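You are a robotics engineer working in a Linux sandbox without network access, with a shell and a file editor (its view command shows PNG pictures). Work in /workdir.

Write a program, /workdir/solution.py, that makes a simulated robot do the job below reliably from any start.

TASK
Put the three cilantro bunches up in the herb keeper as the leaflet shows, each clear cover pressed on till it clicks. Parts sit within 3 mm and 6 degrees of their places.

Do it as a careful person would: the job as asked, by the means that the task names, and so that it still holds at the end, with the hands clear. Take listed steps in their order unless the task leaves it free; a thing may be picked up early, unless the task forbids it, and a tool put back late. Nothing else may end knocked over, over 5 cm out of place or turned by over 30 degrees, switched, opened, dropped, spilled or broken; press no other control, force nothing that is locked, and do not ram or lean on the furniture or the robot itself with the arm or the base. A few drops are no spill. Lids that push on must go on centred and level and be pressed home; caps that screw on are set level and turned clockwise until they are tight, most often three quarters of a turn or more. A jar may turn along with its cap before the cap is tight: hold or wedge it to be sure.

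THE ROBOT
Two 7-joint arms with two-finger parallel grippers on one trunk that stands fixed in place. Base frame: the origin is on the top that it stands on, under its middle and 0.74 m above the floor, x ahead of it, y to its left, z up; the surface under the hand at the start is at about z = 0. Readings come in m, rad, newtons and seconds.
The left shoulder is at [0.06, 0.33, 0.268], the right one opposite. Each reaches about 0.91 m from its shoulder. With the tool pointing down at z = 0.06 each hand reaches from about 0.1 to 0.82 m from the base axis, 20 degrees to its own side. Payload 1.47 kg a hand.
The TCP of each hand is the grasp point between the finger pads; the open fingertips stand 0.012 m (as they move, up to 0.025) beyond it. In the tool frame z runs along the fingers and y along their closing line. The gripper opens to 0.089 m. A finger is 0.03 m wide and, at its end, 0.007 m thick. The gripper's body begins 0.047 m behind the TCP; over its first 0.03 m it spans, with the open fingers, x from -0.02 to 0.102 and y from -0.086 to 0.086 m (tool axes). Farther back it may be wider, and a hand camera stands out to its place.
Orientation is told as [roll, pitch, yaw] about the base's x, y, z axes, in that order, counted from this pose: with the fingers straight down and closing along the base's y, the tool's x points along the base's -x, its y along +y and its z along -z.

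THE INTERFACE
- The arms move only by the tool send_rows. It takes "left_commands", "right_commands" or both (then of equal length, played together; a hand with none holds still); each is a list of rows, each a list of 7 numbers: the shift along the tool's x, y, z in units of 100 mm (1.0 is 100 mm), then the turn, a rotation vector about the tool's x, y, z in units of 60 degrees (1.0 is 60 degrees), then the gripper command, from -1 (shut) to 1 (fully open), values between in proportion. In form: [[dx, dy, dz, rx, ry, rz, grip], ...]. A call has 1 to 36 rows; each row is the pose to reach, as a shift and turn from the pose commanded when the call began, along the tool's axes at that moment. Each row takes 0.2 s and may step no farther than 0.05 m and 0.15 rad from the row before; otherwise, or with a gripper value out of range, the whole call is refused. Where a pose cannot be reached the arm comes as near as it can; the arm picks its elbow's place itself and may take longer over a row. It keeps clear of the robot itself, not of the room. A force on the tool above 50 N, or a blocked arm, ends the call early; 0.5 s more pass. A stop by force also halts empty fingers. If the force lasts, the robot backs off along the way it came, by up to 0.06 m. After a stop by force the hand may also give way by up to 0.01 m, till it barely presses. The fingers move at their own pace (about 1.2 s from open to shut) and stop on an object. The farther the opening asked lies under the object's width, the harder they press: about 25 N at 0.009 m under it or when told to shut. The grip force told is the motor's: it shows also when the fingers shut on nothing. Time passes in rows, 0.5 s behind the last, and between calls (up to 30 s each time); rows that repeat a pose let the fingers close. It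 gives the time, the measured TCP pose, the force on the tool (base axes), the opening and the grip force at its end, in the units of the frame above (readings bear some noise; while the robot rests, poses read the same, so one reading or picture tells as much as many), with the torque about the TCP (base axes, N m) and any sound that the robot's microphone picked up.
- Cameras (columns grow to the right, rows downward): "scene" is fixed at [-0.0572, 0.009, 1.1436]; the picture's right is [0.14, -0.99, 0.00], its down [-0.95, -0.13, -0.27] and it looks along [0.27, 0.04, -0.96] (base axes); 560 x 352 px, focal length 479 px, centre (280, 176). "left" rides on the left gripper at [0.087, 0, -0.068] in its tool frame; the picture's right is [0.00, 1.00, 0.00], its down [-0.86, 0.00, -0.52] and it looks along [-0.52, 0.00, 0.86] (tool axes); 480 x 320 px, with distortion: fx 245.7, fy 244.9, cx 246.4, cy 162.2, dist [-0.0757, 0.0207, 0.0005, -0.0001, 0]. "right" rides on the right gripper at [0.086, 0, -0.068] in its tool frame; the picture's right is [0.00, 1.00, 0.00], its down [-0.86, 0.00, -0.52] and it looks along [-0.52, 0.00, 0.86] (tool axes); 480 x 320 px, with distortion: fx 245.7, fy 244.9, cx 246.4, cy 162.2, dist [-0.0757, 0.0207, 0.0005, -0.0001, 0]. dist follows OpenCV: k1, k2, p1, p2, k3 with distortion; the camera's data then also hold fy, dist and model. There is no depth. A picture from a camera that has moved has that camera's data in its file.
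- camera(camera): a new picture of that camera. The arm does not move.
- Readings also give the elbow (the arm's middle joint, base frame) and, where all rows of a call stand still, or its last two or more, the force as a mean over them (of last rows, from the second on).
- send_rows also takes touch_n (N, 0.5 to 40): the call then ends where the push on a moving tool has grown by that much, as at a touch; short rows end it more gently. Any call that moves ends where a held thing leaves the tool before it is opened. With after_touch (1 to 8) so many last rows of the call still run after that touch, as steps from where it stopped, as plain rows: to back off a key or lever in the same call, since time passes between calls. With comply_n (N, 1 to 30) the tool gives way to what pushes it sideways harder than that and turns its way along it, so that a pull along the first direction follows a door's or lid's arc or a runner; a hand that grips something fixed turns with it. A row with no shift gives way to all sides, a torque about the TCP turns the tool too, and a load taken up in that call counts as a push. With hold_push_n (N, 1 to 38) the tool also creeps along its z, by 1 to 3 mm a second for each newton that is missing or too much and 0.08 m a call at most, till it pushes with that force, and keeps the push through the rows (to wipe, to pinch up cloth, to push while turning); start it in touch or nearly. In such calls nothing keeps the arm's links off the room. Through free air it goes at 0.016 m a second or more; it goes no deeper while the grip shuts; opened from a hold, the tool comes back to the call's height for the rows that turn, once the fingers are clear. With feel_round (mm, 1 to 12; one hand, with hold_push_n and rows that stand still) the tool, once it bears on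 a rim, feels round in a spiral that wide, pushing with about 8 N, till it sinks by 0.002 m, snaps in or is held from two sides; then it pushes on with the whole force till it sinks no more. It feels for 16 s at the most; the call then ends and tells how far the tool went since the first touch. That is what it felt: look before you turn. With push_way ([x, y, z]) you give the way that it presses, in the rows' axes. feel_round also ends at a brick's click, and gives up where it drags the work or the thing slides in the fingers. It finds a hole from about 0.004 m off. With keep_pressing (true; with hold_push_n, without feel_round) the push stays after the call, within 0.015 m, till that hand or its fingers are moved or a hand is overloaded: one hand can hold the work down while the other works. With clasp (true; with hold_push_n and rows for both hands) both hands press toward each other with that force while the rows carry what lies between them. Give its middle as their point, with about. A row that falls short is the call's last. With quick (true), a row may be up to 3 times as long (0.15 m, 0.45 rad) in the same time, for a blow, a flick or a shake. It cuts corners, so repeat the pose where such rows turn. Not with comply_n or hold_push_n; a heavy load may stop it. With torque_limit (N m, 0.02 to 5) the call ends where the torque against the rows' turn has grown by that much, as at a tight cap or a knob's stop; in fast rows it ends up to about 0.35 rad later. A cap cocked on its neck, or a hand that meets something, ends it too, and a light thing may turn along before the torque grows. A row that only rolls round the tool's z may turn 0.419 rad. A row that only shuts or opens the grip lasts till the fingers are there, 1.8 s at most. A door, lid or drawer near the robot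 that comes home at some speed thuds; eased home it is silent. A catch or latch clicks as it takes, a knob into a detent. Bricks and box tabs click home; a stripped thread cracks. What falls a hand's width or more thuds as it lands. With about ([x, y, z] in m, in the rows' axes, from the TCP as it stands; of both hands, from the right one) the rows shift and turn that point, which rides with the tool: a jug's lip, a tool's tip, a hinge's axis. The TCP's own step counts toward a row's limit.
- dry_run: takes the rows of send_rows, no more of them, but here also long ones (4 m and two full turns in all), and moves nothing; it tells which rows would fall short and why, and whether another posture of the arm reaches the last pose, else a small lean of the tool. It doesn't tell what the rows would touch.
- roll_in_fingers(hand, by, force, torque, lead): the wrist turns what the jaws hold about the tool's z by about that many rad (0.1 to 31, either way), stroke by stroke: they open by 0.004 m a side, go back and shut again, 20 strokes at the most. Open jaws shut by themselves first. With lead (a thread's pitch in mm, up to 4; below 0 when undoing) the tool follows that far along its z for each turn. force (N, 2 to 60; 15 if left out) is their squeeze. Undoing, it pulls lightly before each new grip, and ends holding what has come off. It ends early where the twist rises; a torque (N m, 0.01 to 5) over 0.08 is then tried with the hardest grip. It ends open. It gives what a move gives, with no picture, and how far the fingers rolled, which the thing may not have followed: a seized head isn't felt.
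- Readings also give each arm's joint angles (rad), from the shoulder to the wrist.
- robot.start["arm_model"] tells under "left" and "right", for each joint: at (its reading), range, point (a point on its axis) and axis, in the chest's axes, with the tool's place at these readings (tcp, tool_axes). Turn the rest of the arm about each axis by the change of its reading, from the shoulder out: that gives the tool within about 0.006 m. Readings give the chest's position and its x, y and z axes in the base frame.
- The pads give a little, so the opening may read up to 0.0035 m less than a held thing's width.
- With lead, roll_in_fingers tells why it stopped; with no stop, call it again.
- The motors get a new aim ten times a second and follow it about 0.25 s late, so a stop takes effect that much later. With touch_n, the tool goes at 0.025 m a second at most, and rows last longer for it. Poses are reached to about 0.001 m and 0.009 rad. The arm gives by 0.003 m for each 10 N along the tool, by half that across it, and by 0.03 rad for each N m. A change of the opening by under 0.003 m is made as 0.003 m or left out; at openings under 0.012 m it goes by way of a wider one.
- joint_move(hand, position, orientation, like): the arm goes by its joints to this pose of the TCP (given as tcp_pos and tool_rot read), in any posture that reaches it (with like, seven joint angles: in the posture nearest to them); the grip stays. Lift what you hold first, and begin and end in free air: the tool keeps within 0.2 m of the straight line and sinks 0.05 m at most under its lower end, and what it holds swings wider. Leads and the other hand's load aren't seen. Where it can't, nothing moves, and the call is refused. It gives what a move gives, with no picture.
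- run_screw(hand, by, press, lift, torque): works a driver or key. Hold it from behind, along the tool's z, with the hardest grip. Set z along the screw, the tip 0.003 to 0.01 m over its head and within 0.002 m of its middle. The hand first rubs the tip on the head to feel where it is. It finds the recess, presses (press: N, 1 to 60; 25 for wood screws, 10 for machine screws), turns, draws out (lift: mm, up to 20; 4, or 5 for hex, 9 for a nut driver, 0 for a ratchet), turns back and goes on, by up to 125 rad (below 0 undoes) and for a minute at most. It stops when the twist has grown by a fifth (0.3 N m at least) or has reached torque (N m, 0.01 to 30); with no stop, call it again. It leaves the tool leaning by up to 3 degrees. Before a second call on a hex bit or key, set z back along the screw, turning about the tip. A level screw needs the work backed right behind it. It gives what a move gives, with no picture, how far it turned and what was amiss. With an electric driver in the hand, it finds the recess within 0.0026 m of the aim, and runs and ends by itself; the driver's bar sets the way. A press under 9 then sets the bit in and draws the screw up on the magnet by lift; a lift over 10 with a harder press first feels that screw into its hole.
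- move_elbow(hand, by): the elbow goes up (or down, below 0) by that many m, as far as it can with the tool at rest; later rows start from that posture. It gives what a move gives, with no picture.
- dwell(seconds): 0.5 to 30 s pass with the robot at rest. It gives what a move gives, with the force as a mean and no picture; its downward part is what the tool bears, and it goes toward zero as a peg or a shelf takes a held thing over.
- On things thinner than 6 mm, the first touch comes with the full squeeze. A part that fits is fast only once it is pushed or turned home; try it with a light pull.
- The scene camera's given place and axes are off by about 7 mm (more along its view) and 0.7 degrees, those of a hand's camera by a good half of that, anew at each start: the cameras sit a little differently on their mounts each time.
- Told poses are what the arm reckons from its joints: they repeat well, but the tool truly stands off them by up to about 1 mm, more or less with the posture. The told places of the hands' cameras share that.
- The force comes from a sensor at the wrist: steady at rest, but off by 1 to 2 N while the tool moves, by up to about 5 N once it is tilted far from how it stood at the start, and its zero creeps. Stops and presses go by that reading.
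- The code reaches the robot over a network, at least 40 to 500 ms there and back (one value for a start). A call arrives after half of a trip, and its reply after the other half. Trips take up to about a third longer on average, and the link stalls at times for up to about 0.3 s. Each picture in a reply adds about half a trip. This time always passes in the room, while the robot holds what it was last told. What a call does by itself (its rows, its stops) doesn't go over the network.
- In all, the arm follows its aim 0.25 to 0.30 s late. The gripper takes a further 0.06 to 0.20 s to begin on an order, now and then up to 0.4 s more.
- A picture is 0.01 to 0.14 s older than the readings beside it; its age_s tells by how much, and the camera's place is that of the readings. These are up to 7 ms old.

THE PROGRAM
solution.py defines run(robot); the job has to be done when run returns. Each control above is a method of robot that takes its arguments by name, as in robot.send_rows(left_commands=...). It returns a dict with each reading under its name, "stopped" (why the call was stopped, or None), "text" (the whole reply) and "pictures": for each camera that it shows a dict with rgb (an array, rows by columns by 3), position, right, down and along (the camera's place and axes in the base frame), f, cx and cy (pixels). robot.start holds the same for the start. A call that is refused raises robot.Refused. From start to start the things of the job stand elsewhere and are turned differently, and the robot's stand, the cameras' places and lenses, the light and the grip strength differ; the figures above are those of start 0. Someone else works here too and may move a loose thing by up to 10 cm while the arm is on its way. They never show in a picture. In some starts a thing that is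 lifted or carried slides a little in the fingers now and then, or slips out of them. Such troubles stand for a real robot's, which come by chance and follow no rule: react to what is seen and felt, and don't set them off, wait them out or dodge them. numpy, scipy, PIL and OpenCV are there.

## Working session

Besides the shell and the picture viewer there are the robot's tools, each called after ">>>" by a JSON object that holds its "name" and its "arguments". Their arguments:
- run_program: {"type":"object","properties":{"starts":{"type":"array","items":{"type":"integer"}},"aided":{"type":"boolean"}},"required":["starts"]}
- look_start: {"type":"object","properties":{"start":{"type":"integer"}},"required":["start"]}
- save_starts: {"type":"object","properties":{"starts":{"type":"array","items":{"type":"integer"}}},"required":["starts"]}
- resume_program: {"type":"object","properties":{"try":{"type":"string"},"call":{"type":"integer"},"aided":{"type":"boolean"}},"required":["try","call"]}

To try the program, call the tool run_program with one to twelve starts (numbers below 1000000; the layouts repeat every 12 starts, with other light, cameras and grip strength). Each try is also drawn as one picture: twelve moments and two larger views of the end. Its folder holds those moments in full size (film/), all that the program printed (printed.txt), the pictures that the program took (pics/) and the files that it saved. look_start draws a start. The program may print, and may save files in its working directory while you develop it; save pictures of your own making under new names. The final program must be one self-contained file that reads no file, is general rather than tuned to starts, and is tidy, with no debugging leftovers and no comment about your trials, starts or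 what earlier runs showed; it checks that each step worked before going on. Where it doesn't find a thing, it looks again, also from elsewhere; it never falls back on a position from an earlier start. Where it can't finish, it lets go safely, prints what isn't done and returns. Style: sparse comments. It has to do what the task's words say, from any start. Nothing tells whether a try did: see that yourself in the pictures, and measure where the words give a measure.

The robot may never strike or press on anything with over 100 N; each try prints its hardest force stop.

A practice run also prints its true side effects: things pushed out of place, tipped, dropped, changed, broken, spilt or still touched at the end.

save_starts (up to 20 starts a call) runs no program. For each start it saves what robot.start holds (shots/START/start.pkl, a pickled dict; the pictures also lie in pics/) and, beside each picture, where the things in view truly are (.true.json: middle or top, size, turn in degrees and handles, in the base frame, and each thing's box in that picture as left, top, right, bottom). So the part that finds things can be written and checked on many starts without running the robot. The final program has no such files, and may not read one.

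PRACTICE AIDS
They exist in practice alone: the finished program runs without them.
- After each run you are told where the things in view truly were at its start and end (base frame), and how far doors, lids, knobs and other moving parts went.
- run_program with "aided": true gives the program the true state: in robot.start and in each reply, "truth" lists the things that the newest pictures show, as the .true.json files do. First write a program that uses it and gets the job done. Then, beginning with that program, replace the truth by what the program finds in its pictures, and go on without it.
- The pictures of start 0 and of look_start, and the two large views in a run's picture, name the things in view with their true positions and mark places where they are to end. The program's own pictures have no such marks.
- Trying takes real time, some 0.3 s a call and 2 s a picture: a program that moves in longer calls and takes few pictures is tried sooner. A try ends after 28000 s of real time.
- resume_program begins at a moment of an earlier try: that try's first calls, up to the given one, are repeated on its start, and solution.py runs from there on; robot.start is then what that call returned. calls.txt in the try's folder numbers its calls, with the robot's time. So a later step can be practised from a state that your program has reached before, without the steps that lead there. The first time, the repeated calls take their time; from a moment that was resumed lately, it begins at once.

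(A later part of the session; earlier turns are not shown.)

```bash
cd /workdir; cat src/d_view.py src/e_keeper.py
```

```text
# ---------------------------------------------------------------- pictures

def ramp(value, low, high):
    return np.clip((value - low) / (high - low), 0, 1).astype(np.float32)


def sample(image, uv):
    """Values of an image at any array of pixel places; 0 outside."""
    flat = uv.reshape(-1, 2).astype(np.float32)
    padded = np.zeros((len(flat) // 512 + 1, 512, 2), np.float32)
    padded.reshape(-1, 2)[:len(flat)] = flat
    values = cv2.remap(image, padded, None, cv2.INTER_LINEAR)
    return values.reshape((-1,) + image.shape[2:])[:len(flat)].reshape(uv.shape[:-1] + image.shape[2:])


def camera_pose(picture):
    axes = np.stack([picture["right"], picture["down"], picture["along"]], -1)
    return np.array(picture["position"], float), Rotation.from_matrix(axes).as_matrix()


class Lens:
    """A camera's told place on the tool at p, R, with its errors (place, turn, focal length) and its white."""

    def __init__(self, picture, p=np.zeros(3), R=np.eye(3)):
        eye, axes = camera_pose(picture)
        self.at, self.axes = (eye - p) @ R, R.T @ axes
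        self.fix, self.white = np.zeros(7), np.ones(3)

    def tool_pose(self, eye, target, down):
        """The tool pose that has the camera at eye and the target a little above the picture's middle."""
        along = unit(target - eye)
        right = unit(np.cross(down, along))
        R = np.stack([right, np.cross(along, right), along], -1) @ turn(-0.12 * X) @ self.axes.T
        return eye - R @ self.at, R


class View:
    """A picture with its camera, and maps of the colours that tell the things apart."""

    def __init__(self, picture, lens):
        self.told_eye, self.told_axes = camera_pose(picture)
        self.R = self.told_axes @ lens.axes.T
        self.p = self.told_eye - self.R @ lens.at
        self.told_focal = np.array([picture["f"], picture.get("fy") or picture["f"]])
        self.centre = np.array([picture["cx"], picture["cy"]]) - 0.5
        self.dist = picture["dist"] if picture.get("dist") is not None else np.zeros(5)
        self.raw = picture["rgb"].astype(np.float32)
        self.open = np.zeros(self.raw.shape[:2], np.float32)
        self.open[2:-2, 2:-2] = 1
        self.set_lens(lens.fix)
        self.set_white(lens.white)

    def set_lens(self, fix):
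        self.eye = self.told_eye + self.told_axes @ fix[:3]
        self.axes = self.told_axes @ turn(fix[3:6])
        self.focal = self.told_focal * (1 + fix[6])

    def set_white(self, white):
        rgb = self.raw / np.float32(white)
        self.rgb = cv2.GaussianBlur(rgb * np.float32(90 / np.median(rgb[..., 1])), (0, 0), 0.6)
        r, g, b = cv2.split(np.log(cv2.GaussianBlur(rgb, (0, 0), 0.7) + 3))
        self.greenness, self.blueness = g - r, b - r
        self.green = ramp(g - r, -0.1, 0.2) * ramp(g - b, 0.05, 0.2)
        self.emerald = self.green * ramp(b - r, -0.45, -0.15)
        self.leafy = self.green * ramp(g - b, 0.45, 0.75)
        self.pale = ramp(b - r, -0.42, -0.18) * (1 - ramp(g - r, 0.08, 0.2))
        self.ruddy = ramp(r - g, 0.2, 0.5)
        disc = cv2.getStructuringElement(cv2.MORPH_ELLIPSE, (19, 19))
        leafy = cv2.dilate(self.green * ramp(g - b, 0.75, 0.95), np.ones((5, 5)))
        self.ring = ramp(cv2.morphologyEx(g - r, cv2.MORPH_TOPHAT, disc), 0.07, 0.4) * ramp(g - b, 0, 0.1) * (1 - leafy)
        self.band = ramp(r - g, 0.3, 0.7) * cv2.morphologyEx(self.green, cv2.MORPH_CLOSE, disc)

    def project(self, points):
        local = (points - self.eye.astype(points.dtype)) @ self.axes.astype(points.dtype)
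        depth = np.maximum(local[..., 2], 1e-3)
        x, y = np.clip(local[..., 0] / depth, -2, 2), np.clip(local[..., 1] / depth, -2, 2)
        k1, k2, p1, p2, k3 = self.dist
        r2 = x * x + y * y
        gain = 1 + r2 * (k1 + r2 * (k2 + r2 * k3))
        bent = np.stack([x * gain + 2 * p1 * x * y + p2 * (r2 + 2 * x * x),
                         y * gain + p1 * (r2 + 2 * y * y) + 2 * p2 * x * y], -1)
        return bent * self.focal + self.centre

    def sees(self, points):
        return sample(self.open, self.project(points)) > 0.99

    def paint(self, image, corners, value, grow=0):
        """Fills the part of an image that a convex body covers."""
        corners = corners[(corners - self.eye) @ self.axes[:, 2] > 0.005]
        if len(corners) > 2:
            hull = cv2.convexHull(np.round(self.project(corners)).astype(np.int32))
            cv2.fillConvexPoly(image, hull, value)
            if grow:
                cv2.polylines(image, [hull], True, value, 2 * grow)

    def hide_fingers(self, opening):
        for pieces in (((0, 0, .008), (.04, 0, .015)), ((.036, 0, .03), (.06, -.004, .05))):
            corners = np.array([(x, opening / 2 + y, finger_tip(opening) - back)
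                                for back, *ys in pieces for y in ys for x in (-.015, .015)])
            for mirror in (np.eye(3), MIRROR):
                self.paint(self.open, self.p + corners @ mirror @ self.R.T, 0, 1)
        return self

    def hide_balls(self, balls, distance):
        """Hides what those balls cover that are nearer than the distance."""
        for centre, radius in zip(balls[:, :3], balls[:, 3]):
            ray = centre - self.eye
            if 1.2 * radius < norm(ray) < distance and unit(ray) @ self.axes[:, 2] > 0.35:
                self.paint(self.open, centre + circle(radius, 0, 10)[0] @ frame_about(unit(ray)).T, 0)

    def normals(self, points, tangents):
        uv = self.project(points)
        run = self.project(points + 1e-4 * tangents) - uv
        return uv, unit(np.stack([run[..., 1], -run[..., 0]], -1))

    def find_edges(self, image, uv, normal, reach, signed):
        """Offset along the normal, and strength, of the best edge near each place."""
        offsets = np.arange(-reach - 1.5, reach + 1.6, 0.5)
        across = uv[:, None] + offsets[:, None] * normal[:, None]
        aside = np.stack([-normal[:, 1], normal[:, 0]], -1)[:, None]
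        strip = sum(sample(image, across + k * aside) for k in (-1, 0, 1)) / 3
        slope = (strip[:, :-3] - strip[:, 3:]) / 1.5
        slope = np.maximum(slope, 0) if signed else norm(slope) if slope.ndim == 3 else np.abs(slope)
        offsets = offsets[:-3] + 0.75
        peak = (slope[:, 1:-1] >= slope[:, :-2]) & (slope[:, 1:-1] >= slope[:, 2:])
        best = (slope[:, 1:-1] * peak * np.exp(-0.5 * (offsets[1:-1] / reach) ** 2)).argmax(1) + 1
        rows = np.arange(len(uv))
        before, top, after = (slope[rows, best + k] for k in (-1, 0, 1))
        nudge = np.clip((after - before) / np.maximum(2 * (2 * top - before - after), 1e-6), -1, 1)
        usable = peak[rows, best - 1] & (sample(self.open, across[:, [0, len(offsets) // 2, -1]]).min(1) > 0.99)
        return offsets[best] + 0.5 * nudge, top * usable


def fit_edges(model, x, spread, stages, prior=None):
    """Moves the parameters x till the model's edges lie on those of the pictures.

    model.edges(x, channel) lists (view, local points, local tangents); model.place(x, view, local) puts them in the
    base frame. A stage is (channel, reach in pixels). Returns x and the share of the edges that were met."""
    x, prior, met = np.array(x, float), np.array(x if prior is None else prior, float), 0.0
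    for channel, reach in stages:
        found, count = [], 0
        for view, points, tangents in model.edges(x, channel):
            world = model.place(x, view, points)
            uv, normal = view.normals(world, (model.place(x, view, points + 1e-3 * tangents) - world) * 1e3)
            shown = sample(view.open, uv) > 0.99
            count += shown.sum()
            if shown.any():
                offset, strength = view.find_edges(getattr(view, channel), uv[shown], normal[shown], reach,
                                                   signed=channel != "rgb")
                weight = np.minimum(strength / EDGE_STRENGTH[channel], 1) ** 2
                found.append((view, points[shown], normal[shown], uv[shown] + offset[:, None] * normal[shown], weight))
        if count < 12:
            return x, 0.0
        weight = np.concatenate([f[4] for f in found])

        def misses(x):
            return np.concatenate([((v.project(model.place(x, v, p)) - at) * n).sum(-1) for v, p, n, at, _ in found])

        miss = misses(x)
        J = np.stack([(misses(x + 0.01 * step) - miss) * 100 for step in np.diag(spread)], -1)
        move, scale = np.zeros(len(x)), max(0.3 * reach, 0.45)
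        for _ in range(5):
            w = weight / (1 + ((miss + J @ move) / scale) ** 2) / (2 * scale) ** 2
            move = np.linalg.solve(J.T * w @ J + np.eye(len(x)), -J.T @ (w * miss) - (x - prior) / spread)
        x = x + move * spread
        met = float((weight * np.exp(-0.5 * ((miss + J @ move) / 0.7) ** 2)).sum() / count)
    return x, met


EDGE_STRENGTH = {"rgb": 5.0, "green": 0.15, "emerald": 0.15, "pale": 0.12, "ring": 0.1, "greenness": 0.045}


def circle(radius, height, count):
    around = heading(np.linspace(0, 2 * np.pi, count, endpoint=False))
    return around * radius + height * Z, np.cross(Z, around)


def line(a, b, count):
    return np.linspace(a, b, count + 2)[1:-1], np.tile(unit(np.subtract(b, a)), (count, 1))


def joined(curves):
    return tuple(map(np.concatenate, zip(*curves)))


def grid(*ticks):
    return np.stack(np.meshgrid(*ticks, indexing="ij"), -1).reshape(-1, len(ticks))


def plan_view(view, image, xs, ys, height):
    """An image as seen from straight above on a level plane, and where the view shows that plane."""
    uv = view.project(grid(xs, ys, [height]).astype(np.float32).reshape(len(xs), len(ys), 3))
    return sample(image, uv), sample(view.open, uv)


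def probe(views, low, high, step, patterns):
    """How well each pattern fits the pictures at each place of a level grid.

    A pattern lists (colour map, points, weight). Returns the places and the scores, a row for each pattern."""
    pad = int(max(np.abs(points[:, :2]).max() for pattern in patterns for _, points, _ in pattern) / step) + 1
    xs, ys = (np.arange(low[k] - pad * step, high[k] + (pad + 0.5) * step, step) for k in (0, 1))
    layers, scores = {}, np.zeros((len(patterns), len(xs) - 2 * pad, len(ys) - 2 * pad), np.float32)
    for score, pattern in zip(scores, patterns):
        for channel, points, weight in pattern:
            for i, j, k in np.round(points / step).astype(int):
                if (channel, k) not in layers:
                    plans = np.array([plan_view(v, getattr(v, channel), xs, ys, k * step) for v in views])
                    layers[channel, k] = plans.prod(1).sum(0) / (plans[:, 1].sum(0) + 0.4)
                score += layers[channel, k][pad + i:, pad + j:][:score.shape[0], :score.shape[1]] * weight / len(points)
    return grid(xs[pad:-pad], ys[pad:-pad], [0.0]), scores.reshape(len(patterns), -1)


# ---------------------------------------------------------------- the keeper base

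BASE_HALF = np.array([0.045, 0.13, 0.016])
BASE_TOP = 0.032
SOCKET_STEP = 0.085
SOCKET_RADIUS = 0.025


class Keeper:
    """The base, given by x, y and yaw."""

    def __init__(self, pose):
        self.pose = np.array(pose, float)

    @property
    def centre(self):
        return np.r_[self.pose[:2], 0.0]

    def socket(self, slot):
        return self.centre + rot_z(self.pose[2]) @ Y * SOCKET_STEP * (1 - slot)

    def box(self):
        return Box(self.centre + BASE_HALF[2] * Z, rot_z(self.pose[2]), BASE_HALF)

    def refit(self, views, empty_slots, reaches=(3, 2, 1.5), spread=0.0015):
        """The base as these views show it, and how well they do."""
        x, met = fit_edges(KeeperFit(views, slots=empty_slots), np.r_[self.pose, 0],
                           np.array([1, 1, 4, 1]) * spread, [("rgb", reach) for reach in reaches])
        log("base from here", (x - np.r_[self.pose, 0]) * 1000, met)
        return Keeper(x[:3]), met

    def white(self, views):
        spots = np.array([(i, j, BASE_TOP) for i in (-0.035, 0.035) for j in np.linspace(-0.11, 0.11, 12)])
        spots = spots @ rot_z(self.pose[2]).T + self.centre
        colour = np.median(np.vstack([sample(v.raw, v.project(spots[v.sees(spots)])) for v in views]), 0)
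        return colour / colour[1]


class KeeperFit:
    """Edges of the base and of the open fingers. Parameters: the base's pose and z, then the camera's errors."""

    def __init__(self, views, finger_views=(), slots=range(3)):
        self.views, self.finger_views = list(views), list(finger_views)
        corners = np.array([(1, 1), (-1, 1), (-1, -1), (1, -1), (1, 1)]) * (BASE_HALF[:2] - 0.0003)
        corners = np.c_[corners, np.full(5, BASE_TOP)]
        rim, around = circle(SOCKET_RADIUS, BASE_TOP, 36)
        self.base = joined([line(a, b, int(norm(b - a) / 0.006)) for a, b in zip(corners, corners[1:])]
                           + [(rim + (1 - slot) * SOCKET_STEP * Y, around) for slot in slots])
        half = joined([line((-.0149, .0449, .008), (-.0149, .0449, -.021), 12),
                       line((-.013, .0449, .0105), (.013, .0449, .0105), 10),
                       line((.0147, .0455, .0105), (.0147, .0515, .0105), 4),
                       line((.0147, .0526, .009), (.0147, .0526, -.002), 5)])
        self.fingers = joined([half, (half[0] @ MIRROR, half[1] @ MIRROR)])

    def edges(self, x, channel):
        return [(view, *self.base) for view in self.views] + [(view, *self.fingers) for view in self.finger_views]

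    def place(self, x, view, local):
        if len(x) > 4:
            view.set_lens(x[4:])
        if view in self.finger_views:
            return view.p + local @ view.R.T
        return local @ rot_z(x[2]).T + [x[0], x[1], x[3]]


def calibrate(keeper, lens, pictures):
    """Fits the base's pose and a hand camera's errors to pictures of the empty base."""
    views = [View(picture, lens).hide_fingers(FULL_OPENING) for picture in pictures]
    model = KeeperFit(views, [View(picture, lens) for picture in pictures])
    spread = np.array([.02, .02, .05, 1e-5, .004, .004, .008, .008, .008, .008, .012])
    x, met = fit_edges(model, np.r_[keeper.pose, np.zeros(8)], spread,
                       [("rgb", reach) for reach in (8, 7, 6, 5, 4, 3, 2, 1.5, 1.5)])
    log("calibrate", x, met)
    if met < 0.55:
        raise Trouble("the keeper base was not seen clearly")
    keeper.pose = x[:3]
    for view in views:
        view.set_lens(x[4:])
    lens.fix, lens.white = x[4:], keeper.white(views)


def find_keeper(view, near, reach, yaws):
    """The place of the base in one view, and how well it matched."""
    step, half = 0.004, 39
    xs, ys = (near[k] + np.arange(-reach[k] - half * step, reach[k] + (half + 1) * step, step) for k in (0, 1))
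    plan = plan_view(view, np.ascontiguousarray(view.rgb[..., 2]), xs, ys, BASE_TOP)[0]
    ticks = np.arange(-half, half + 1) * step
    cells = grid(ticks, ticks, [0.0]).reshape(len(ticks), len(ticks), 3)
    best = (None, 0.0)
    for yaw in yaws:
        local = np.abs(cells @ rot_z(yaw))
        outside = (local[..., :2] - BASE_HALF[:2]).max(-1)
        hole = np.hypot(local[..., 0], np.minimum(local[..., 1], np.abs(local[..., 1] - SOCKET_STEP))) < SOCKET_RADIUS
        model = cv2.GaussianBlur(np.float32((outside < 0) - 0.5 * hole), (0, 0), 0.8)
        match = cv2.matchTemplate(plan, model, cv2.TM_CCOEFF_NORMED, mask=np.float32(outside < 0.018))
        match = np.where(np.abs(match) <= 1, match, 0)
        i, j = np.unravel_index(match.argmax(), match.shape)
        if match[i, j] > best[1]:
            best = (np.array([xs[i + half], ys[j + half], yaw]), float(match[i, j]))
    return best


# ---------------------------------------------------------------- the room

EASEL = np.array([0.098, 0.21, 0.265])  # half depth, half width, height
CUP_BOARD, HERB_BOARD = np.array([[0.105, 0.135, 0.01], [0.15, 0.13, 0.01]])
COUNTER_TOP = 0.16


class Sheet:
    """A flat quadrangle of known shape that stands on the table, found by a colour; its pose is x, y, yaw."""

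    def __init__(self, views, corners, channel, y_range=(-0.55, 0.55)):
        self.views = views
        self.border = joined([line(a, b, 24) for a, b in zip(corners, np.roll(corners, -1, 0))])
        rim = self.border[0][::3][self.border[0][::3, 2] < 0.15]
        outward = 0.016 * unit(rim - corners.mean(0))
        inside, outside = rim - outward, np.maximum(rim + outward, [-1, -1, 0])
        yaws = np.radians(np.arange(-36, 37, 4))
        places, scores = probe(views, (0.15, y_range[0]), (0.8, y_range[1]), 0.01,
                               [[(channel, inside @ R.T, 1), (channel, outside @ R.T, -1)] for R in rot_z(yaws)])
        k, i = np.unravel_index(scores.argmax(), scores.shape)
        self.pose, self.met = fit_edges(self, np.r_[places[i, :2], yaws[k]], np.array([.02, .02, .1]),
                                        [("rgb", reach) for reach in (10, 8, 6, 4, 3)])

    def edges(self, x, channel):
        return [(view, *self.border) for view in self.views]

    def place(self, x, view, local):
        return local @ rot_z(x[2]).T + [x[0], x[1], 0]


class Easel(Sheet):
    """The leaflet's stand: a ridge roof whose printed side faces the robot."""

    def __init__(self, views, margin):
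        super().__init__(views, np.array([(-1, -1, 0), (-1, 1, 0), (0, 1, 1), (0, -1, 1)]) * EASEL, "pale")
        self.margin = margin

    def distance(self, points):
        local = np.abs((points - [*self.pose[:2], 0]) @ rot_z(self.pose[2]))
        slope = (local[..., 0] * EASEL[2] + (local[..., 2] - EASEL[2]) * EASEL[0]) / norm(EASEL[::2])
        return corner_distance(np.maximum(slope, local[..., 2] - EASEL[2]), local[..., 1] - EASEL[1]) - self.margin


def find_board(views, half, y_range):
    board = Sheet(views, np.array([(-1, -1, 1), (-1, 1, 1), (1, 1, 1), (1, -1, 1)]) * half, "ruddy", y_range)
    log("board", board.pose, board.met)
    return Box([*board.pose[:2], 0], rot_z(board.pose[2]), half + [0.002, 0.002, 0])


def table_edge(views, outward):
    """The y at which the table's wood ends on one side."""
    xs, ys = np.arange(0.05, 0.7, 0.02), outward * np.arange(0.38, 0.75, 0.003)
    rise = 0
    for view in views:
        pale, shown = plan_view(view, view.pale, xs, ys, 0)
        rise += ((pale[:, 4:] - pale[:, :-4]) * shown[:, 4:] * shown[:, :-4]).sum(0)
    return ys[rise.argmax() + 2]
```

```bash
cd /workdir; cat src/f_shapes.py src/h_scene.py
```

```text
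# ---------------------------------------------------------------- the parts

class Shape:
    """A solid of revolution. Its section runs from the bottom up the outside and down the inside, in mm."""

    GRAIN = 0.00025

    def __init__(self, section, middle):
        self.section = (np.array(section, float) - [0, middle]) / 1000
        self.radius, self.low, self.high = self.section[:, 0].max(), self.section[:, 1].min(), self.section[:, 1].max()
        self.ahead = np.roll(self.section, -1, 0)
        self.face = unit((self.ahead - self.section) @ [[0, -1], [1, 0]])
        self.corner = unit(self.face + np.roll(self.face, 1, 0))
        cells = np.round((self.section - [0, self.low]) / self.GRAIN).astype(np.int32) + [0, 4]
        self.solid = cv2.fillPoly(np.zeros(cells.max(0)[::-1] + 4, np.float32), [cells], 1)

    def contains(self, points):
        cells = np.stack([np.hypot(points[..., 0], points[..., 1]), points[..., 2] - self.low], -1) / self.GRAIN
        return sample(self.solid, cells + [0, 4]) > 0.5

    def edges(self, eye, outline_only, step=0.004):
        """Points and tangents of the edges seen from an eye; on the outline they run so that the solid is inside."""
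        curves, bearing, distance = [], np.arctan2(eye[1], eye[0]), np.hypot(eye[0], eye[1])
        for (r, h), (r2, h2), face, corner in zip(self.section, self.ahead, self.face, self.corner):
            if r > 0:
                points, tangents = circle(r, h, int(2 * np.pi * r / step) + 4)
                curves.append((points, tangents, np.cross(tangents, Z) * corner[0] + corner[1] * Z))
            graze = (r - face[1] * (eye[2] - h) / face[0]) / distance if face[0] > 0.3 else 2
            for side in (1, -1) if abs(graze) < 1 else ():
                out = heading(bearing + side * np.arccos(graze))
                points, tangents = line(out * r + h * Z, out * r2 + h2 * Z, int(abs(h2 - h) / step * 1.5))
                curves.append((points, tangents, out * face[0] + face[1] * Z + 0 * points))
        points, tangents, outward = joined(curves)
        ray = unit(eye - points)
        reach = np.arange(0.0005, min(self.high - self.low + 2 * self.radius, 0.08), 0.001)[:, None, None] * ray
        keep = ~self.contains(points + 0.0006 * outward + reach).any(0)
        if outline_only:
            keep &= ~self.contains(points + 0.0006 * outward - reach).any(0)
        flip = np.sign((np.cross(ray, tangents) * outward).sum(-1, keepdims=True))
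        return points[keep], (tangents * flip)[keep]


class Kind:
    """A kind of part. Sizes are given in mm from its lower end and kept in m from its centre.

    Its shape shows in the map named by colour, and finely in the one named by edge. Rods (from, to, radius) enclose
    it. Holds are (height, width) of the places to grip, the best first; the fingers are asked to close by pinch more
    than the width. Seat is the z of its lower end when put up."""

    def __init__(self, name, colour, edge, centre, section, rods, holds, seat, pinch=9, lean=0.0, inset=0.0025,
                 least_met=0.52):
        self.name, self.colour, self.edge, self.inset, self.least_met = name, colour, edge, inset, least_met
        self.shape, self.pinch, self.lean = Shape(section, centre), pinch / 1000, lean
        self.rods = (np.array(rods, float) - [centre, centre, 0]) / 1000
        self.holds = (np.array(holds, float) - [centre, 0]) / 1000
        self.low, self.high = self.rods[:, 0].min(), self.rods[:, 1].max()
        self.seat = (seat + centre) / 1000


CUP = Kind("cup", "pale", "rgb", 29,
           section=[(0, 0), (23, 0), (24, 1), (24, 41), (28, 43), (28, 48), (24, 48), (24, 58), (21.6, 58), (20.6, 4),
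                    (0, 4)],
           rods=[(0, 58, 24), (42, 48, 28)], holds=[(45.5, 56), (20, 48), (10, 48)], seat=14)
HOLDER = Kind("stem holder", "emerald", "rgb", 18,
              section=[(7.2, 0), (19.7, 0), (20.3, 26), (23.4, 26), (23.4, 36), (16.3, 36), (7.2, 26)],
              rods=[(0, 26, 20.3), (26, 36, 23.4)], holds=[(31, 47)], seat=46)
BUNCH = Kind("bunch", "green", "greenness", 62, section=[(0, 0), (5.8, 0), (5.8, 58.5), (0, 58.5)],
             rods=[(0, 67, 6), (67, 81, 9), (81, 144, 21)], holds=[(52, 11.7), (45, 11.7)], seat=18,
             pinch=2.9, lean=1.2)  # the stems bruise in a firmer grip
COVER = Kind("cover", "ring", "greenness", 3.5, section=[(27, 0), (28, 0), (28, 7), (27, 7)],
             rods=[(0, 106, 28), (106, 112, 24)], holds=[(72, 55), (88, 55), (56, 55), (40, 55)], seat=62,
             inset=0.001, least_met=0.42)
KINDS = (CUP, HOLDER, BUNCH, COVER)
RIM_OPENING = {CUP: 0.04, HOLDER: 0.034, COVER: 0.0}  # that sets the fingertips on a part's top
GLASS = Shape([(0, 7), (27.5, 7), (27.5, 103), (20, 112), (0, 112)], 3.5)
LEAVES = Shape([(0, 83), (12, 83), (18, 92), (18, 135), (12, 142), (0, 142)], 62)


class Part:
    """A part with its pose, how well that fitted the pictures, and those pictures."""

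    def __init__(self, kind, centre, axis, met=1.0, views=()):
        self.kind, self.centre, self.axis, self.met, self.views = kind, centre, unit(axis), met, list(views)

    def at(self, height):
        return self.centre + height * self.axis

    def matches(self, other, distance, angle):
        return norm(self.centre - other.centre) < distance and angle_between(self.axis, other.axis) < angle

    def can_roll(self):
        return self.kind is not BUNCH and abs(self.axis[2]) < 0.5

    def rods(self):
        return [Rod(self.at(a), self.at(b), radius) for a, b, radius in self.kind.rods]

    def skin(self):
        """Points on the enclosing rods."""
        local = [circle(r, h, 8 if r > 0.01 else 3)[0] for a, b, r in self.kind.rods
                 for h in np.linspace(a, b, int((b - a) / 0.03) + 2)]
        return self.centre + np.vstack(local) @ frame_about(self.axis).T


class PartFit:
    """Edges of a part. Parameters: shifts along, and turns about the first two of, the given axes."""

    def __init__(self, shape, views, centre, axes):
        self.shape, self.views, self.centre, self.axes = shape, views, centre, axes

    def pose(self, x):
        return self.centre + self.axes @ x[:3], self.axes @ turn([x[3], x[4], 0])

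    def edges(self, x, channel):
        centre, R = self.pose(x)
        return [(view, *self.shape.edges((view.eye - centre) @ R, channel != "rgb")) for view in self.views]

    def place(self, x, view, local):
        centre, R = self.pose(x)
        return local @ R.T + centre


def fit_part(guess, views, reaches=(5, 4, 3), axes=None, spread=(.01, .01, .01, .3, .3)):
    kind = guess.kind
    model = PartFit(kind.shape, views, guess.centre, frame_about(guess.axis) if axes is None else axes)
    stages = [(kind.colour, reach) for reach in reaches] + [(kind.edge, reach) for reach in (2, 1.5, 1.5)]
    x, met = fit_edges(model, np.zeros(5), np.array(spread), stages)
    centre, R = model.pose(x)
    return Part(kind, centre, R[:, 2], met, views)


def directions(tilts, step):
    return np.vstack([heading(np.linspace(0, 2 * np.pi, max(1, round(360 * np.sin(t) / step)), endpoint=False))
                      * np.sin(t) + np.cos(t) * Z for t in np.radians(tilts)])


def contrast(shape, centre, axis, views, maps, shifts, inset, outset, cap=1.0):
    """By how much a map is higher just inside a shape's outline than outside, for each shift of the shape."""
    R, total, count = frame_about(axis), 0, 0
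    for view, colour in zip(views, maps):
        points, tangents = shape.edges((view.eye - centre) @ R, True, 0.007)
        uv, normal = view.normals(points @ R.T + centre, tangents @ R.T)
        normal *= view.focal[0] / norm(view.eye - centre)
        uv = uv + (view.project(centre + shifts) - view.project(centre))[:, None]
        shown = sample(view.open, uv)
        step = sample(colour, uv - inset * normal) - sample(colour, uv + outset * normal)
        total += (np.clip(step / cap, -1, 1) * shown).sum(1)
        count += 0.8 * shown.sum(1) + 0.2 * len(points)
    return total / np.maximum(count, 1)


def outline_guesses(kind, views, spot, axes, shifts):
    """For each axis the place near a spot that suits the kind's colour best; the best guess first."""
    maps = [cv2.GaussianBlur(getattr(view, kind.colour), (0, 0), 1) for view in views]
    guesses = []
    for axis in axes:
        score = contrast(kind.shape, spot, axis, views, maps, shifts, kind.inset, 0.0035)
        guesses.append(Part(kind, spot + shifts[score.argmax()], axis, score.max()))
    return sorted(guesses, key=lambda part: -part.met)


def rest_patterns(kind):
    """Ways in which a part may rest, as (height of its centre, axes to try, pattern for probe)."""
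    if kind is COVER:
        poses = [(z, a) for z in (0.028, 0.036) for a in directions([90], 15)[:12]] + [(0.004, Z), (0.012, Z)]
        return [(z, [a], [("ring", circle(0.028, 0, 24)[0] @ frame_about(a).T + z * Z, 1)]) for z, a in poses]
    if kind is BUNCH:
        stems = np.linspace(-0.05, -0.01, 8)[:, None]
        return [(z, [a], [("green", stems * a + z * Z, 0.5), ("band", np.array([z * Z]), 0.5)]
                 + [("green", stems * a + side * np.cross(a, Z) + z * Z, -0.25) for side in (0.016, -0.016)])
                for z in (0.016, 0.028) for a in directions([90], 10)]
    core, around = circle(0.012, 0, 8)[0], circle(0.05, 0, 16)[0]
    return [(z, directions([0, 22, 88, 180], 20), [(kind.colour, core + z * Z, 1), (kind.colour, around + z * Z, -0.7)])
            for z in (0.024, 0.036)]


def glass_side(cover, views):
    """The cover with its axis toward where the glass tints the wood, and how clear that was."""
    maps = [cv2.blur(view.blueness, (3, 3)) for view in views]
    tint = [contrast(GLASS, cover.centre, way * cover.axis, views, maps, np.zeros((1, 3)), 0.007, 0.004, 0.1)[0]
            for way in (1, -1)]
    way = np.sign(cover.axis[2]) if abs(cover.axis[2]) > 0.7 else np.sign(tint[0] - tint[1])
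    return Part(COVER, cover.centre, way * cover.axis, cover.met, views), max(tint)


def best_views(views, point, count=5):
    return sorted((view for view in views if view.sees(point)), key=lambda view: norm(view.eye - point))[:count]


def colour_match(part, views):
    """How well the pictures' colours bear a fitted part out."""
    kind = part.kind
    maps = [getattr(view, kind.colour) for view in views]
    match = contrast(kind.shape, part.centre, part.axis, views, maps, np.zeros((1, 3)), kind.inset, 0.0035)[0]
    if kind is BUNCH:
        match = min(match, np.mean([sample(view.band, view.project(part.centre)) for view in views]))
    return match


def confirm(part, views, **options):
    """The part fitted afresh to these views, or None if they don't show it about there."""
    part = fit_part(part, views, **options)
    match = colour_match(part, views)
    log("confirm", part.kind.name, part.centre, part.axis, len(views), "met", part.met, match)
    return part if part.met > 0.85 * part.kind.least_met and (match > 0.15 or part.met > 0.58) else None


def held_part(guess, views):
    """The part in the hand that took the first view. It may have slid or turned between the flat pads."""
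    p, R = views[0].p, views[0].R
    ticks = np.arange(-5, 6) * 0.003
    shifts = grid(ticks, [0.0], ticks) @ R.T
    slid = max((outline_guesses(guess.kind, views, p + S @ (guess.centre - p), [S @ guess.axis], shifts)[0]
                for S in turn(np.outer(np.radians(np.arange(-40, 41, 5)), R[:, 1]))), key=lambda part: part.met)
    loose = 1.0 if len(views) > 1 else 0.2
    fits = [fit_part(part, views, axes=frame_about(part.axis, R[:, 1]), spread=(.0007, .005, .005, .15 * loose, .012))
            for part in (guess, slid)]
    part = fits[int(fits[1].met > fits[0].met + 0.06)]
    if part.kind in (CUP, HOLDER) and len(views) > 1:  # a narrow flange can also cock between them
        cocked = fit_part(part, views, spread=(.005, .005, .005, .1, .1))
        log("cocked", cocked.met, np.degrees(angle_between(cocked.axis, part.axis)))
        part = cocked if cocked.met > part.met + 0.06 else part
    log("held fits", fits[0].met, fits[1].met, (fits[1].centre - fits[0].centre) * 1000, colour_match(part, views))
    return part if part.met > 0.7 * part.kind.least_met else None


def leaning_bunch(upright, views):
    """A bunch that stands in its holder, where it may lean a little; its met tells how clearly the leaves show."""
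    maps = [cv2.blur(view.leafy, (3, 3)) for view in views]
    axes, pivot = directions([0, 3.5, 7], 2.5), upright.at(-0.027)
    scores = np.array([contrast(LEAVES, pivot + 0.027 * axis, axis, views, maps, np.zeros((1, 3)), 0.004, 0.004)[0]
                       for axis in axes])
    axis = unit(np.exp((scores - scores.max()) / 0.015) @ axes)
    log("lean", axis, scores.max(), scores.min())
    return Part(BUNCH, pivot + 0.027 * axis, axis, scores.max())


def identify(kind, views, spot, axes):
    """The part that lies at a spot, if there is one."""
    ticks = np.arange(-3, 4) * 0.003
    guesses = outline_guesses(kind, views, spot, axes, grid(ticks, ticks, ticks[1:-1]))
    if guesses[0].met < 0.1:
        return None
    unlike = []
    for guess in guesses:
        if len(unlike) < 4 and all(guess.axis @ other.axis < 0.85 for other in unlike):
            unlike.append(guess)
    part = max((fit_part(guess, views) for guess in unlike), key=lambda part: part.met + 0.04 * part.axis[2])
    match, tint = colour_match(part, views), 1.0
    if kind is COVER:
        part, tint = glass_side(part, views)
    log("identify", kind.name, part.centre, part.axis, len(views), guesses[0].met, "met", part.met, match, tint)
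    fair = part.met > kind.least_met or (part.met > 0.75 * kind.least_met and part.met + match > 1)
    return part if fair and match > 0.2 and tint > 0.12 else None


def find_parts(kind, views, low, high, solids, wanted):
    """Loose parts of a kind between two corners of the table, outside the given solids."""
    rests = rest_patterns(kind)
    places, scores = probe(views, low, high, 0.004, [pattern for _, _, pattern in rests])
    spots, score = places + np.array([z for z, _, _ in rests])[scores.argmax(0), None] * Z, scores.max(0)
    score[clearance(solids, spots[:, None], 0.0) < 0.004] = 0
    parts = []
    for _ in range(wanted + 10):
        i = score.argmax()
        if len(parts) == wanted or score[i] < 0.12:
            break
        seen = best_views(views, spots[i])
        part = identify(kind, seen, spots[i], rests[scores[:, i].argmax()][1]) if len(seen) > 1 else None
        if (part and 0 < part.centre[2] < 0.08 and clearance(solids, part.skin(), 0.0) > -0.012
                and not any(part.matches(other, 0.012, 0.5) for other in parts)):
            parts.append(part)
            solids = solids + part.rods()
            score[clearance(part.rods(), spots[:, None], 0.0) < (0.002 if kind is COVER else 0.015)] = 0
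        score[norm(spots - spots[i]) < 0.022] = 0
    return parts


# ---------------------------------------------------------------- what is where

class Scene:
    """All that is known of the table. Each slot lists the kinds of the parts that are put up in it."""

    def __init__(self, keeper, views, scene_eye):
        self.keeper, self.scene_eye = keeper, scene_eye
        self.loose, self.boards, self.rails = [], [], []
        self.slots, self.clicked = [[], [], []], set()
        self.lost_at = keeper.centre
        self.measure_room(views, 0.02)

    def measure_room(self, views, margin):
        self.easel = Easel(views, margin)
        self.edges = table_edge(views, 1), table_edge(views, -1)
        log("room", self.easel.pose, self.easel.met, np.array(self.edges))

    def measure_boards(self, views):
        y = self.keeper.pose[1]
        herbs = find_board(views, HERB_BOARD, (y - 0.42, y - 0.15))
        self.boards = [find_board(views, CUP_BOARD, (y + 0.15, y + 0.42)), herbs]
        self.rails = [Box(herbs.centre - 0.107 * herbs.R[:, 0], herbs.R, (0.007, 0.112, 0.022))]

    def fixtures(self):
        left, right = self.edges
        level = np.eye(3)
        return [Box((0, right - 0.5, 0), level, (2, 0.5, 2)),
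                Box((0, left + 0.502, COUNTER_TOP - 0.018), level, (2, 0.5, 0.02)),
                Box((0, left + 0.58, 0), level, (2, 0.5, COUNTER_TOP + 0.11)),
                Rod((0, 0, 0), (0, 0, 0.25), 0.08), Rod((0, 0, 0.1), (-0.12, 0, 1), 0.05),
                Balls(self.scene_eye[None], 0.09), self.easel, self.keeper.box()] + self.rails

    def goal(self, kind, slot, keeper=None):
        return Part(kind, (keeper or self.keeper).socket(slot) + kind.seat * Z, Z)

    def put_up(self):
        return [self.goal(kind, slot) for slot, kinds in enumerate(self.slots) for kind in kinds]

    def part_solids(self, without=None):
        return [rod for part in self.loose + self.put_up() if part is not without for rod in part.rods()]

    def solids(self, without=None):
        return [Box((0, 0, -0.5), np.eye(3), (2, 2, 0.5))] + self.boards + self.fixtures() + self.part_solids(without)

    def loose_parts(self, kind):
        return [part for part in self.loose if part.kind is kind]

    def open_slots(self, kind):
        return [slot for slot in range(3) if len(self.slots[slot]) == KINDS.index(kind)]

    def top(self, slot):
        return max([BASE_TOP] + [kind.seat + kind.high for kind in self.slots[slot]])

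    def missing(self, *kinds):
        return 3 * len(kinds) - sum(part.kind in kinds for part in self.loose + self.put_up())

    def remove(self, taken):
        """Notes that a part is taken; round things near it may roll then, and have to be seen anew."""
        self.loose.remove(taken)
        for part in self.loose:
            if part.can_roll() and norm(part.centre - taken.centre) < 0.35:
                part.views = []

    def roll_to_edge(self, part):
        """How far a part that lies on the herb board would have to roll to drop off its far edge."""
        board, middle = self.boards[1], part.at((part.kind.low + part.kind.high) / 2)
        forward = abs(part.axis @ board.R[:, 1])
        if not part.can_roll() or forward < 0.5 or board.distance(middle * [1, 1, 0]) > 0.02:
            return np.inf
        return (board.half[0] - (middle - board.centre) @ board.R[:, 0]) / forward

    def update(self, views):
        """Checks the loose parts that these views show, and looks in them for the missing ones."""
        for part in list(self.loose):
            seen = [view for view in best_views(views, part.centre) if norm(view.eye - part.centre) < 0.42]
            if len(seen) > 1:
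                self.loose.remove(part)
                again = confirm(part, seen)
                if again and again.met > part.kind.least_met:
                    self.loose.append(again)
                else:
                    self.lost_at = part.centre
        for kind in KINDS:
            if self.missing(kind) > 0:
                self.loose += find_parts(kind, views, (0.0, self.edges[1]), (0.8, self.edges[0] + 0.01),
                                         [self.easel, self.keeper.box()] + self.part_solids(), self.missing(kind))
        report(self)

    def is_seated(self, kind, slot, views):
        goal = self.goal(kind, slot)
        if kind is BUNCH:
            return leaning_bunch(goal, views).met > 0.22
        seen = fit_part(goal, views, (3,), spread=(.003, .003, .003, .06, .06))
        report_part("put", seen)
        log("seated", kind.name, seen.met, colour_match(seen, views), seen.centre - goal.centre, seen.axis)
        return seen.matches(goal, 0.005, 0.12) and (seen.met > 0.38 if kind is CUP else colour_match(seen, views) > 0.25)

    def resting_places(self, part, near):
        """Poses for laying or standing a part where the table or a board is most open."""
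        solids = self.fixtures() + self.part_solids(part)
        spots = grid(np.arange(0.2, 0.6, 0.02), np.arange(self.edges[1] + 0.14, self.edges[0] - 0.14, 0.02), [0.0])
        room = np.minimum(clearance(solids, spots[:, None] + 0.02 * Z, 0.0), 0.12)
        for board in self.boards:
            outside = Box(board.centre, board.R, board.half + Z).distance(spots)
            spots[outside < 0, 2] = board.half[2]
            room = np.minimum(room, np.abs(outside) + 0.03)
        score = room - 0.12 * norm(spots - near)
        kind = part.kind
        for _ in range(4):
            spot = spots[score.argmax()]
            score[norm(spots - spot) < 0.08] = -1
            places = [Part(kind, spot + kind.rods[:, 2].max() * Z - (kind.low + kind.high) / 2 * way, way, 0.0)
                      for way in directions([90], 90)]
            places = ([] if kind is BUNCH else [Part(kind, spot - kind.low * Z, Z, 0.0)]) + places
            yield from (place for place in places if clearance(solids, place.skin(), 0.0) > 0.015)
```

```bash
cd /workdir; cat src/g_plan.py; cat dev_tail.py
```

```text
# ---------------------------------------------------------------- planning grasps

CLUTTER_TOP = 0.135  # no loose part reaches higher
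ROLLS = np.radians(np.arange(0, 360, 10))


class Grip:
    """A part as it sits between the fingers, in the tool frame."""

    def __init__(self, held, width, cost=0.0):
        self.held, self.width, self.cost = held, width, cost

    def tool_poses(self, part, rolls):
        R = frame_about(part.axis) @ rot_z(rolls) @ frame_about(self.held.axis, Y).T
        return part.centre - R @ self.held.centre, R

    def nearest_pose(self, part, R):
        """The tool pose for having the part there that is turned least from R."""
        R = swing(R @ self.held.axis, part.axis) @ R
        return part.centre - R @ self.held.centre, R

    def part(self, p, R):
        return Part(self.held.kind, p + R @ self.held.centre, R @ self.held.axis)

    def drop(self, top):
        """How far above its seat the part has to be let go for the fingers to stay above top."""
        kind = self.held.kind
        fingers = hand_balls(self.width, True)
        fingers = fingers[clearance(self.held.rods(), fingers[:, None, :3], fingers[:, 3:]) < 0.012]
        reach = ((fingers[:, :3] - self.held.centre) @ self.held.axis - fingers[:, 3]).min()
        return max(top + 0.002 - kind.seat - reach, 0) if kind in (HOLDER, BUNCH) else 0.0

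    def load(self):
        skin = self.held.skin()
        return np.c_[skin, np.zeros(len(skin))]


def list_grips(kind):
    """Grips that leave the hand clear of the part, the surest first. Lean is the tool's angle to the part's axis."""
    grips = []
    for rank, (height, width) in enumerate(kind.holds):
        hand = hand_balls(width + 0.004, fine=True)
        for lean in np.radians([0] + [way * a for a in (15, 30, 45, 55, 65, 75, 90, 105, 120, 135) for way in (1, -1)]):
            axis = np.array([np.sin(lean), 0, -np.cos(lean)])
            for depth in (0.017, 0.012, 0.008, 0.005):
                held = Part(kind, (finger_tip(width) - depth) * Z - height * axis, axis)
                margin = np.where(hand[:, 2] > -0.02, 0.0, 0.005)
                if clearance(held.rods(), hand[:, :3], hand[:, 3] + margin) > 0:
                    cost = 0.3 * rank + 0.7 * (abs(lean) - kind.lean) ** 2 + (0.017 - depth) ** 2 * 8000
                    cost += 0.25 * (lean > 0.6)  # the camera would not see the lower end
                    grips.append(Grip(held, width, cost))
    return sorted(grips, key=lambda grip: grip.cost)


def near(obstacles, point, reach):
    return [obstacle for obstacle in obstacles if obstacle.distance(point[None])[0] < reach]


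def hand_gaps(obstacles, p, R, balls):
    """Clearance of the hand; its body, which is known less well than the fingers, is taken to be larger."""
    return clearance(obstacles, tool_points(p, R, balls), balls[:, 3] + np.where(balls[:, 2] < -0.04, 0.004, 0))


def straight(a, b):
    return np.linspace(a, b, int(norm(b - a) / 0.035) + 2)[1:]


def tightness(gap, wanted):
    return np.maximum(1 - gap / wanted, 0) ** 2


def lowest(p, R, balls):
    return (tool_points(p, R, balls)[..., 2] - balls[:, 3]).min(-1)


def best_postures(arm, space, R, stops):
    """Postures at the first stop from which the tool can go straight through the others, and their costs."""
    first = all_postures(arm.side, stops[0], R, 36)
    gap = np.minimum(space.gaps(first)[0], 0.05) if len(first) else np.zeros(0)
    cost = 0.12 * norm(first - arm.q) + 0.1 * np.abs(first[:, 1] - 0.2) + tightness(gap, 0.05)
    keep = np.argsort(cost + 99 * (gap < 0.012))[:min(24, (gap >= 0.012).sum())]
    first, gap, q = first[keep], gap[keep], first[keep]
    for p in np.vstack([straight(a, b) for a, b in zip(stops, stops[1:])] + [np.zeros((0, 3))]):
        if not len(q):
            break
        after = follow(arm.side, q, p, R)
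        keep = within_limits(after, 0.15) & (np.abs(after - q).max(-1) < 0.35)
        first, q = first[keep], after[keep]
        gap = np.minimum(gap[keep], space.gaps(q)[0]) if len(q) else gap[keep]
    first, gap = first[gap > 0.01], gap[gap > 0.01]
    cost = 0.12 * norm(first - arm.q) + 1.5 * tightness(gap, 0.045) + tightness(np.abs(np.sin(first[:, 5])), 0.3)
    return first[np.argsort(cost)], np.sort(cost)


class Approach:
    """The tool, turned as R, goes from start to p and on to end; postures are those that the arm may start in."""

    def __init__(self, cost, postures, R, start, p, end, opening):
        self.cost, self.postures, self.R, self.opening = cost, postures, R, opening
        self.start, self.p, self.end = start, p, end


def passes(obstacles, a, b, R, balls):
    return hand_gaps(obstacles, np.linspace(a, b, int(norm(b - a) / 0.012) + 2), R, balls).min() > 0.0005


def back_off(obstacles, p, R, balls):
    """A place behind p on the tool's axis, above all loose parts if that can be."""
    needed = (CLUTTER_TOP - lowest(p, R, balls)) / max(-R[2, 2], 0.3)
    for length in np.unique(np.clip([needed, 0.7 * needed, 0], 0.06, 0.15))[::-1]:
        start = p - length * R[:, 2]
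        if hand_gaps(obstacles, start, R, balls) > 0.006 and passes(obstacles, p, start, R, balls):
            return start
    return None


class Moves:
    """The ways for an arm to have a part at some pose in some grip: one for each roll about the part's axis."""

    def __init__(self, arm, others, part, grip):
        self.arm, self.others, self.part, self.grip = arm, others, part, grip
        self.close_by = near(others, part.centre, 0.35)
        p, R = grip.tool_poses(part, ROLLS)
        usable = (R[:, 2, 2] < 0.05) & (np.abs(R[:, 2, 1]) < 0.6)
        self.p, self.R = p[usable], R[usable]
        self.costs = (0.25 * angle_between(self.R[:, :, 0], arm.R[:, 0]) / np.pi + 0.3 * (1 + self.R[:, 2, 2])
                      + 3 * self.R[:, 2, 1] ** 2)
        for p, R in arm.snags:
            self.costs[(norm(self.p - p) < 0.015) & ((self.R * R).sum((1, 2)) > 2.85)] += 2.0

    def gaps(self, opening, obstacles):
        gaps, open_ = np.full(len(self.p), -1.0), np.isfinite(self.costs)
        if open_.any():
            gaps[open_] = hand_gaps(obstacles, self.p[open_], self.R[open_], hand_balls(opening, True))
        return gaps

    def bound(self):
        return self.costs.min(initial=np.inf)

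    def best(self):
        space = Space(self.arm.side, self.others, hand_balls(0.07))
        best, found = None, 0
        for i in np.argsort(self.costs):
            if not np.isfinite(self.costs[i]) or found == 4 or (best and self.costs[i] + 0.15 >= best.cost):
                break
            reachable = all_postures(self.arm.side, self.p[i], self.R[i], 24)
            stops = len(reachable) and space.gaps(reachable)[0].max() > 0.008 and self.stops(i)
            postures, extra = best_postures(self.arm, space, self.R[i], stops) if stops else ((), ())
            found += len(extra) > 0
            if len(extra) and (best is None or self.costs[i] + extra[0] < best.cost):
                best = Approach(self.costs[i] + extra[0], postures, self.R[i], *stops, self.openings[i])
        return best


class Pick(Moves):
    """Going to a part along the tool's axis and lifting it."""

    def __init__(self, arm, others, part, grip):
        super().__init__(arm, others, part, grip)
        around = near(self.close_by, part.centre, 0.22)
        shut = self.gaps(grip.width, around)
        self.costs[shut < 0.001] = np.inf
        openings = np.minimum(grip.width + np.array([0.024, 0.016, 0.010]), FULL_OPENING)
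        gaps = np.array([np.minimum(shut, self.gaps(opening, around + part.rods())) for opening in openings])
        costs = np.where(gaps > 0.001, 1.5 * tightness(gaps, 0.009), np.inf)
        self.openings, self.costs = openings[costs.argmin(0)], self.costs + costs.min(0)

    def stops(self, i):
        p, R = self.p[i], self.R[i]
        start = back_off(self.close_by + self.part.rods(), p, R, hand_balls(self.openings[i], True))
        if start is None:
            return None
        balls = np.vstack([hand_balls(self.grip.width, True), self.grip.load() - [0, 0, 0, 0.008]])
        rise = np.clip(CLUTTER_TOP + 0.008 - lowest(p, R, balls), 0.04, 0.15)
        in_the_way = [solid for solid in self.close_by if hand_gaps([solid], p, R, balls) > 0.0005]
        ways = [Z] + [unit(Z + lean * a) for lean in (0.4, 0.9) for a in (-R[:, 2], *directions([90], 45))]
        for end in [p + length * way for length in (rise, 0.06) for way in ways]:
            if hand_gaps(self.close_by, end, R, balls) > 0.012 and passes(in_the_way, p, end, R, balls):
                return start, p, end
        return None


class Put(Moves):
    """Lowering a held part to its goal from a height of lead above it, and drawing back."""

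    def __init__(self, arm, others, goal, grip, lead):
        super().__init__(arm, others, goal, grip)
        self.lead, self.opening = lead, min(grip.width + 0.014, FULL_OPENING)
        self.openings = np.full(len(self.p), self.opening)
        around = near(self.close_by, goal.centre, 0.22)
        gaps = np.minimum(self.gaps(grip.width + 0.003, around), self.gaps(self.opening, around))
        if goal.kind is COVER:  # it starts off centre, over the leaning bunch
            gaps = np.minimum(gaps, hand_gaps(around, self.p + 0.075 * Z, self.R, hand_balls(grip.width)) - 0.008)
        self.costs += np.where(gaps > 0.0005, 1.5 * tightness(gaps, 0.012), np.inf)

    def stops(self, i):
        p, R = self.p[i], self.R[i]
        start = p + self.lead * Z
        end = back_off(self.close_by + self.part.rods(), p, R, hand_balls(self.opening, True))
        free = end is not None and passes(self.close_by, p, start, R, hand_balls(self.grip.width + 0.003, True))
        return (start, p, end) if free else None


def plan_transfer(arm, part, obstacles, put_for, limit=8.0):
    """The best (cost, grip, pick, put) under a limit for taking a part to a goal; put_for gives a grip's Put."""
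    queue = [(grip.cost + 0.5, k, grip, None, None) for k, grip in enumerate(GRIPS[part.kind])]
    best, tried = None, 0
    while queue and queue[0][0] < (best[0] - 0.5 if best else limit) and tried < (5 if best else 30):
        _, k, grip, pick, put = heapq.heappop(queue)
        if pick is None:
            pick = Pick(arm, obstacles, part, grip)
            if pick.bound() < limit:
                put = put_for(grip)
                heapq.heappush(queue, (grip.cost + pick.bound() + put.bound(), k, grip, pick, put))
            continue
        tried += 1
        pick = pick.best()
        put = pick and put.best()
        if put and grip.cost + pick.cost + put.cost < (best[0] if best else limit):
            best = (grip.cost + pick.cost + put.cost, grip, pick, put)
    return best


GRIPS = {kind: list_grips(kind) for kind in KINDS}




# dev
import pickle,traceback,time
LOGF=open('log.txt','w');SAVED=[];TRUTH=[None];T0=time.process_time()
NAMES={'cup':'keeper cup','stem holder':'stem holder','bunch':'cilantro bunch','cover':'clear cover'}
NT=[0];MAXTROUBLE=6;MAXTIME=2300
class Abort(Exception): pass
def log(*a):
    def f(x):
        if isinstance(x,np.ndarray): return np.round(x,4 if np.abs(x).max(initial=0)<1.0001 else 1).tolist()
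        if isinstance(x,(float,np.floating)): return round(float(x),4)
        if isinstance(x,str) and 'tcp_pos' in x: return '|'.join(l for l in x.split('\n') if not l.startswith(('left_','right_','chest','time_s')) and 'joints allow' not in l)
        return x
    print(*map(f,a),file=LOGF,flush=True)
    if a[0]=='TROUBLE':
        NT[0]+=1
        if NT[0]>MAXTROUBLE: raise Abort('troubles')
def report_part(tag,p):
    T=TRUTH[0]
    if not T: return
    m=p.at((p.kind.low+p.kind.high)/2);T=[t for t in T if t['name']==NAMES[p.kind.name]]
    if T:
        t=min(T,key=lambda t:norm(m-t['centre']));log('   TRUE',tag,p.kind.name,t['centre'],'tilt',t['tilt'],'est-true',np.round((m-t['centre'])*1000,1).tolist(),round(np.degrees(angle_between(p.axis,Z)),1))
def report(scene):
    log('loose',' '.join('%s(%d,%d,%d|%d|%.2f)'%(p.kind.name[:2],*np.round(p.centre*1000),round(np.degrees(angle_between(p.axis,Z))),p.met) for p in scene.loose),'cpu',round(time.process_time()-T0))
SNAPS=[]
def snap():
    j=JOB[0];c=j.scene
    SNAPS.append(dict(q={a.side:a.q for a in j.arms},keeper=c.keeper.pose,eye=c.scene_eye,edges=c.edges,easel=c.easel.pose,boards=[(b.centre,b.R,b.half) for b in c.boards+c.rails],
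        loose=[(p.kind.name,p.centre,p.axis) for p in c.loose],slots=[[k.name for k in s] for s in c.slots]));log('  snap',len(SNAPS)-1)
_choose=Job.choose
def _c(s,kind): snap();return _choose(s,kind)
Job.choose=_c
class Spy:
    def __init__(s,r): s.r=r;s.n=0;s.hard='';s.old={}
    def __getattr__(s,k):
        f=getattr(s.r,k)
        if k in('start','Refused'): return f
        def g(**a):
            r=f(**a);s.n+=1
            if r.get('time_s',0)>MAXTIME: raise Abort('time')
            if r.get('truth'):
                TRUTH[0]=r['truth']['things'] if isinstance(r['truth'],dict) else r['truth']
                for t in TRUTH[0]:
                    c=np.array(t['centre']);old=s.old.get(t['name'],[])
                    if old and min(norm(c-o) for o in old)>.0015 and c[2]<.045 and k!='camera': log('  MOVED call',s.n,k,t['name'],c,t['tilt'])
                for t in TRUTH[0]: s.old.setdefault(t['name'],[]).append(np.array(t['centre'])) if not any(norm(np.array(t['centre'])-o)<.0015 for o in s.old.get(t['name'],[])) else 0
            if k=='camera':
                A=[x for x in JOB[0].arms if x.side==a['camera']]
                SAVED.append(dict(call=s.n,cam=a['camera'],pic=r['pictures'][a['camera']],truth=TRUTH[0],opening=A[0].opening if A else None,q={x.side:x.q for x in JOB[0].arms},openings={x.side:x.opening for x in JOB[0].arms}));log('  pic',len(SAVED)-1,'call',s.n)
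            for l in r.get('text','').split('\n'):
                if l.startswith('heard') or (l.startswith('hardest') and l!=s.hard): log('  NOTE call',s.n,l)
                if l.startswith('hardest'): s.hard=l
            if r.get('stopped') and 'as was asked' not in r['stopped']: log('  STOP call',s.n,k,r['stopped'],r['left_joint angles'],r['right_joint angles'])
            return r
        return g
JOB=[None];_init=Job.__init__;_run=run
def _i(s,robot): _init(s,robot);JOB[0]=s
Job.__init__=_i
def run(robot):
    try: _run(Spy(robot))
    except Exception: log(traceback.format_exc());print('EXC',traceback.format_exc().splitlines()[-1])
    finally:
        j=JOB[0];log('end cpu',time.process_time()-T0,'t',max(a.reply['time_s'] for a in j.arms))
        pickle.dump(dict(shots=SAVED,snaps=SNAPS,lens={a.side:dict(a.lens.__dict__) for a in j.arms},start=robot.start['pictures'],keeper=j.scene and j.scene.keeper.pose),open('shots.pkl','wb'))
```

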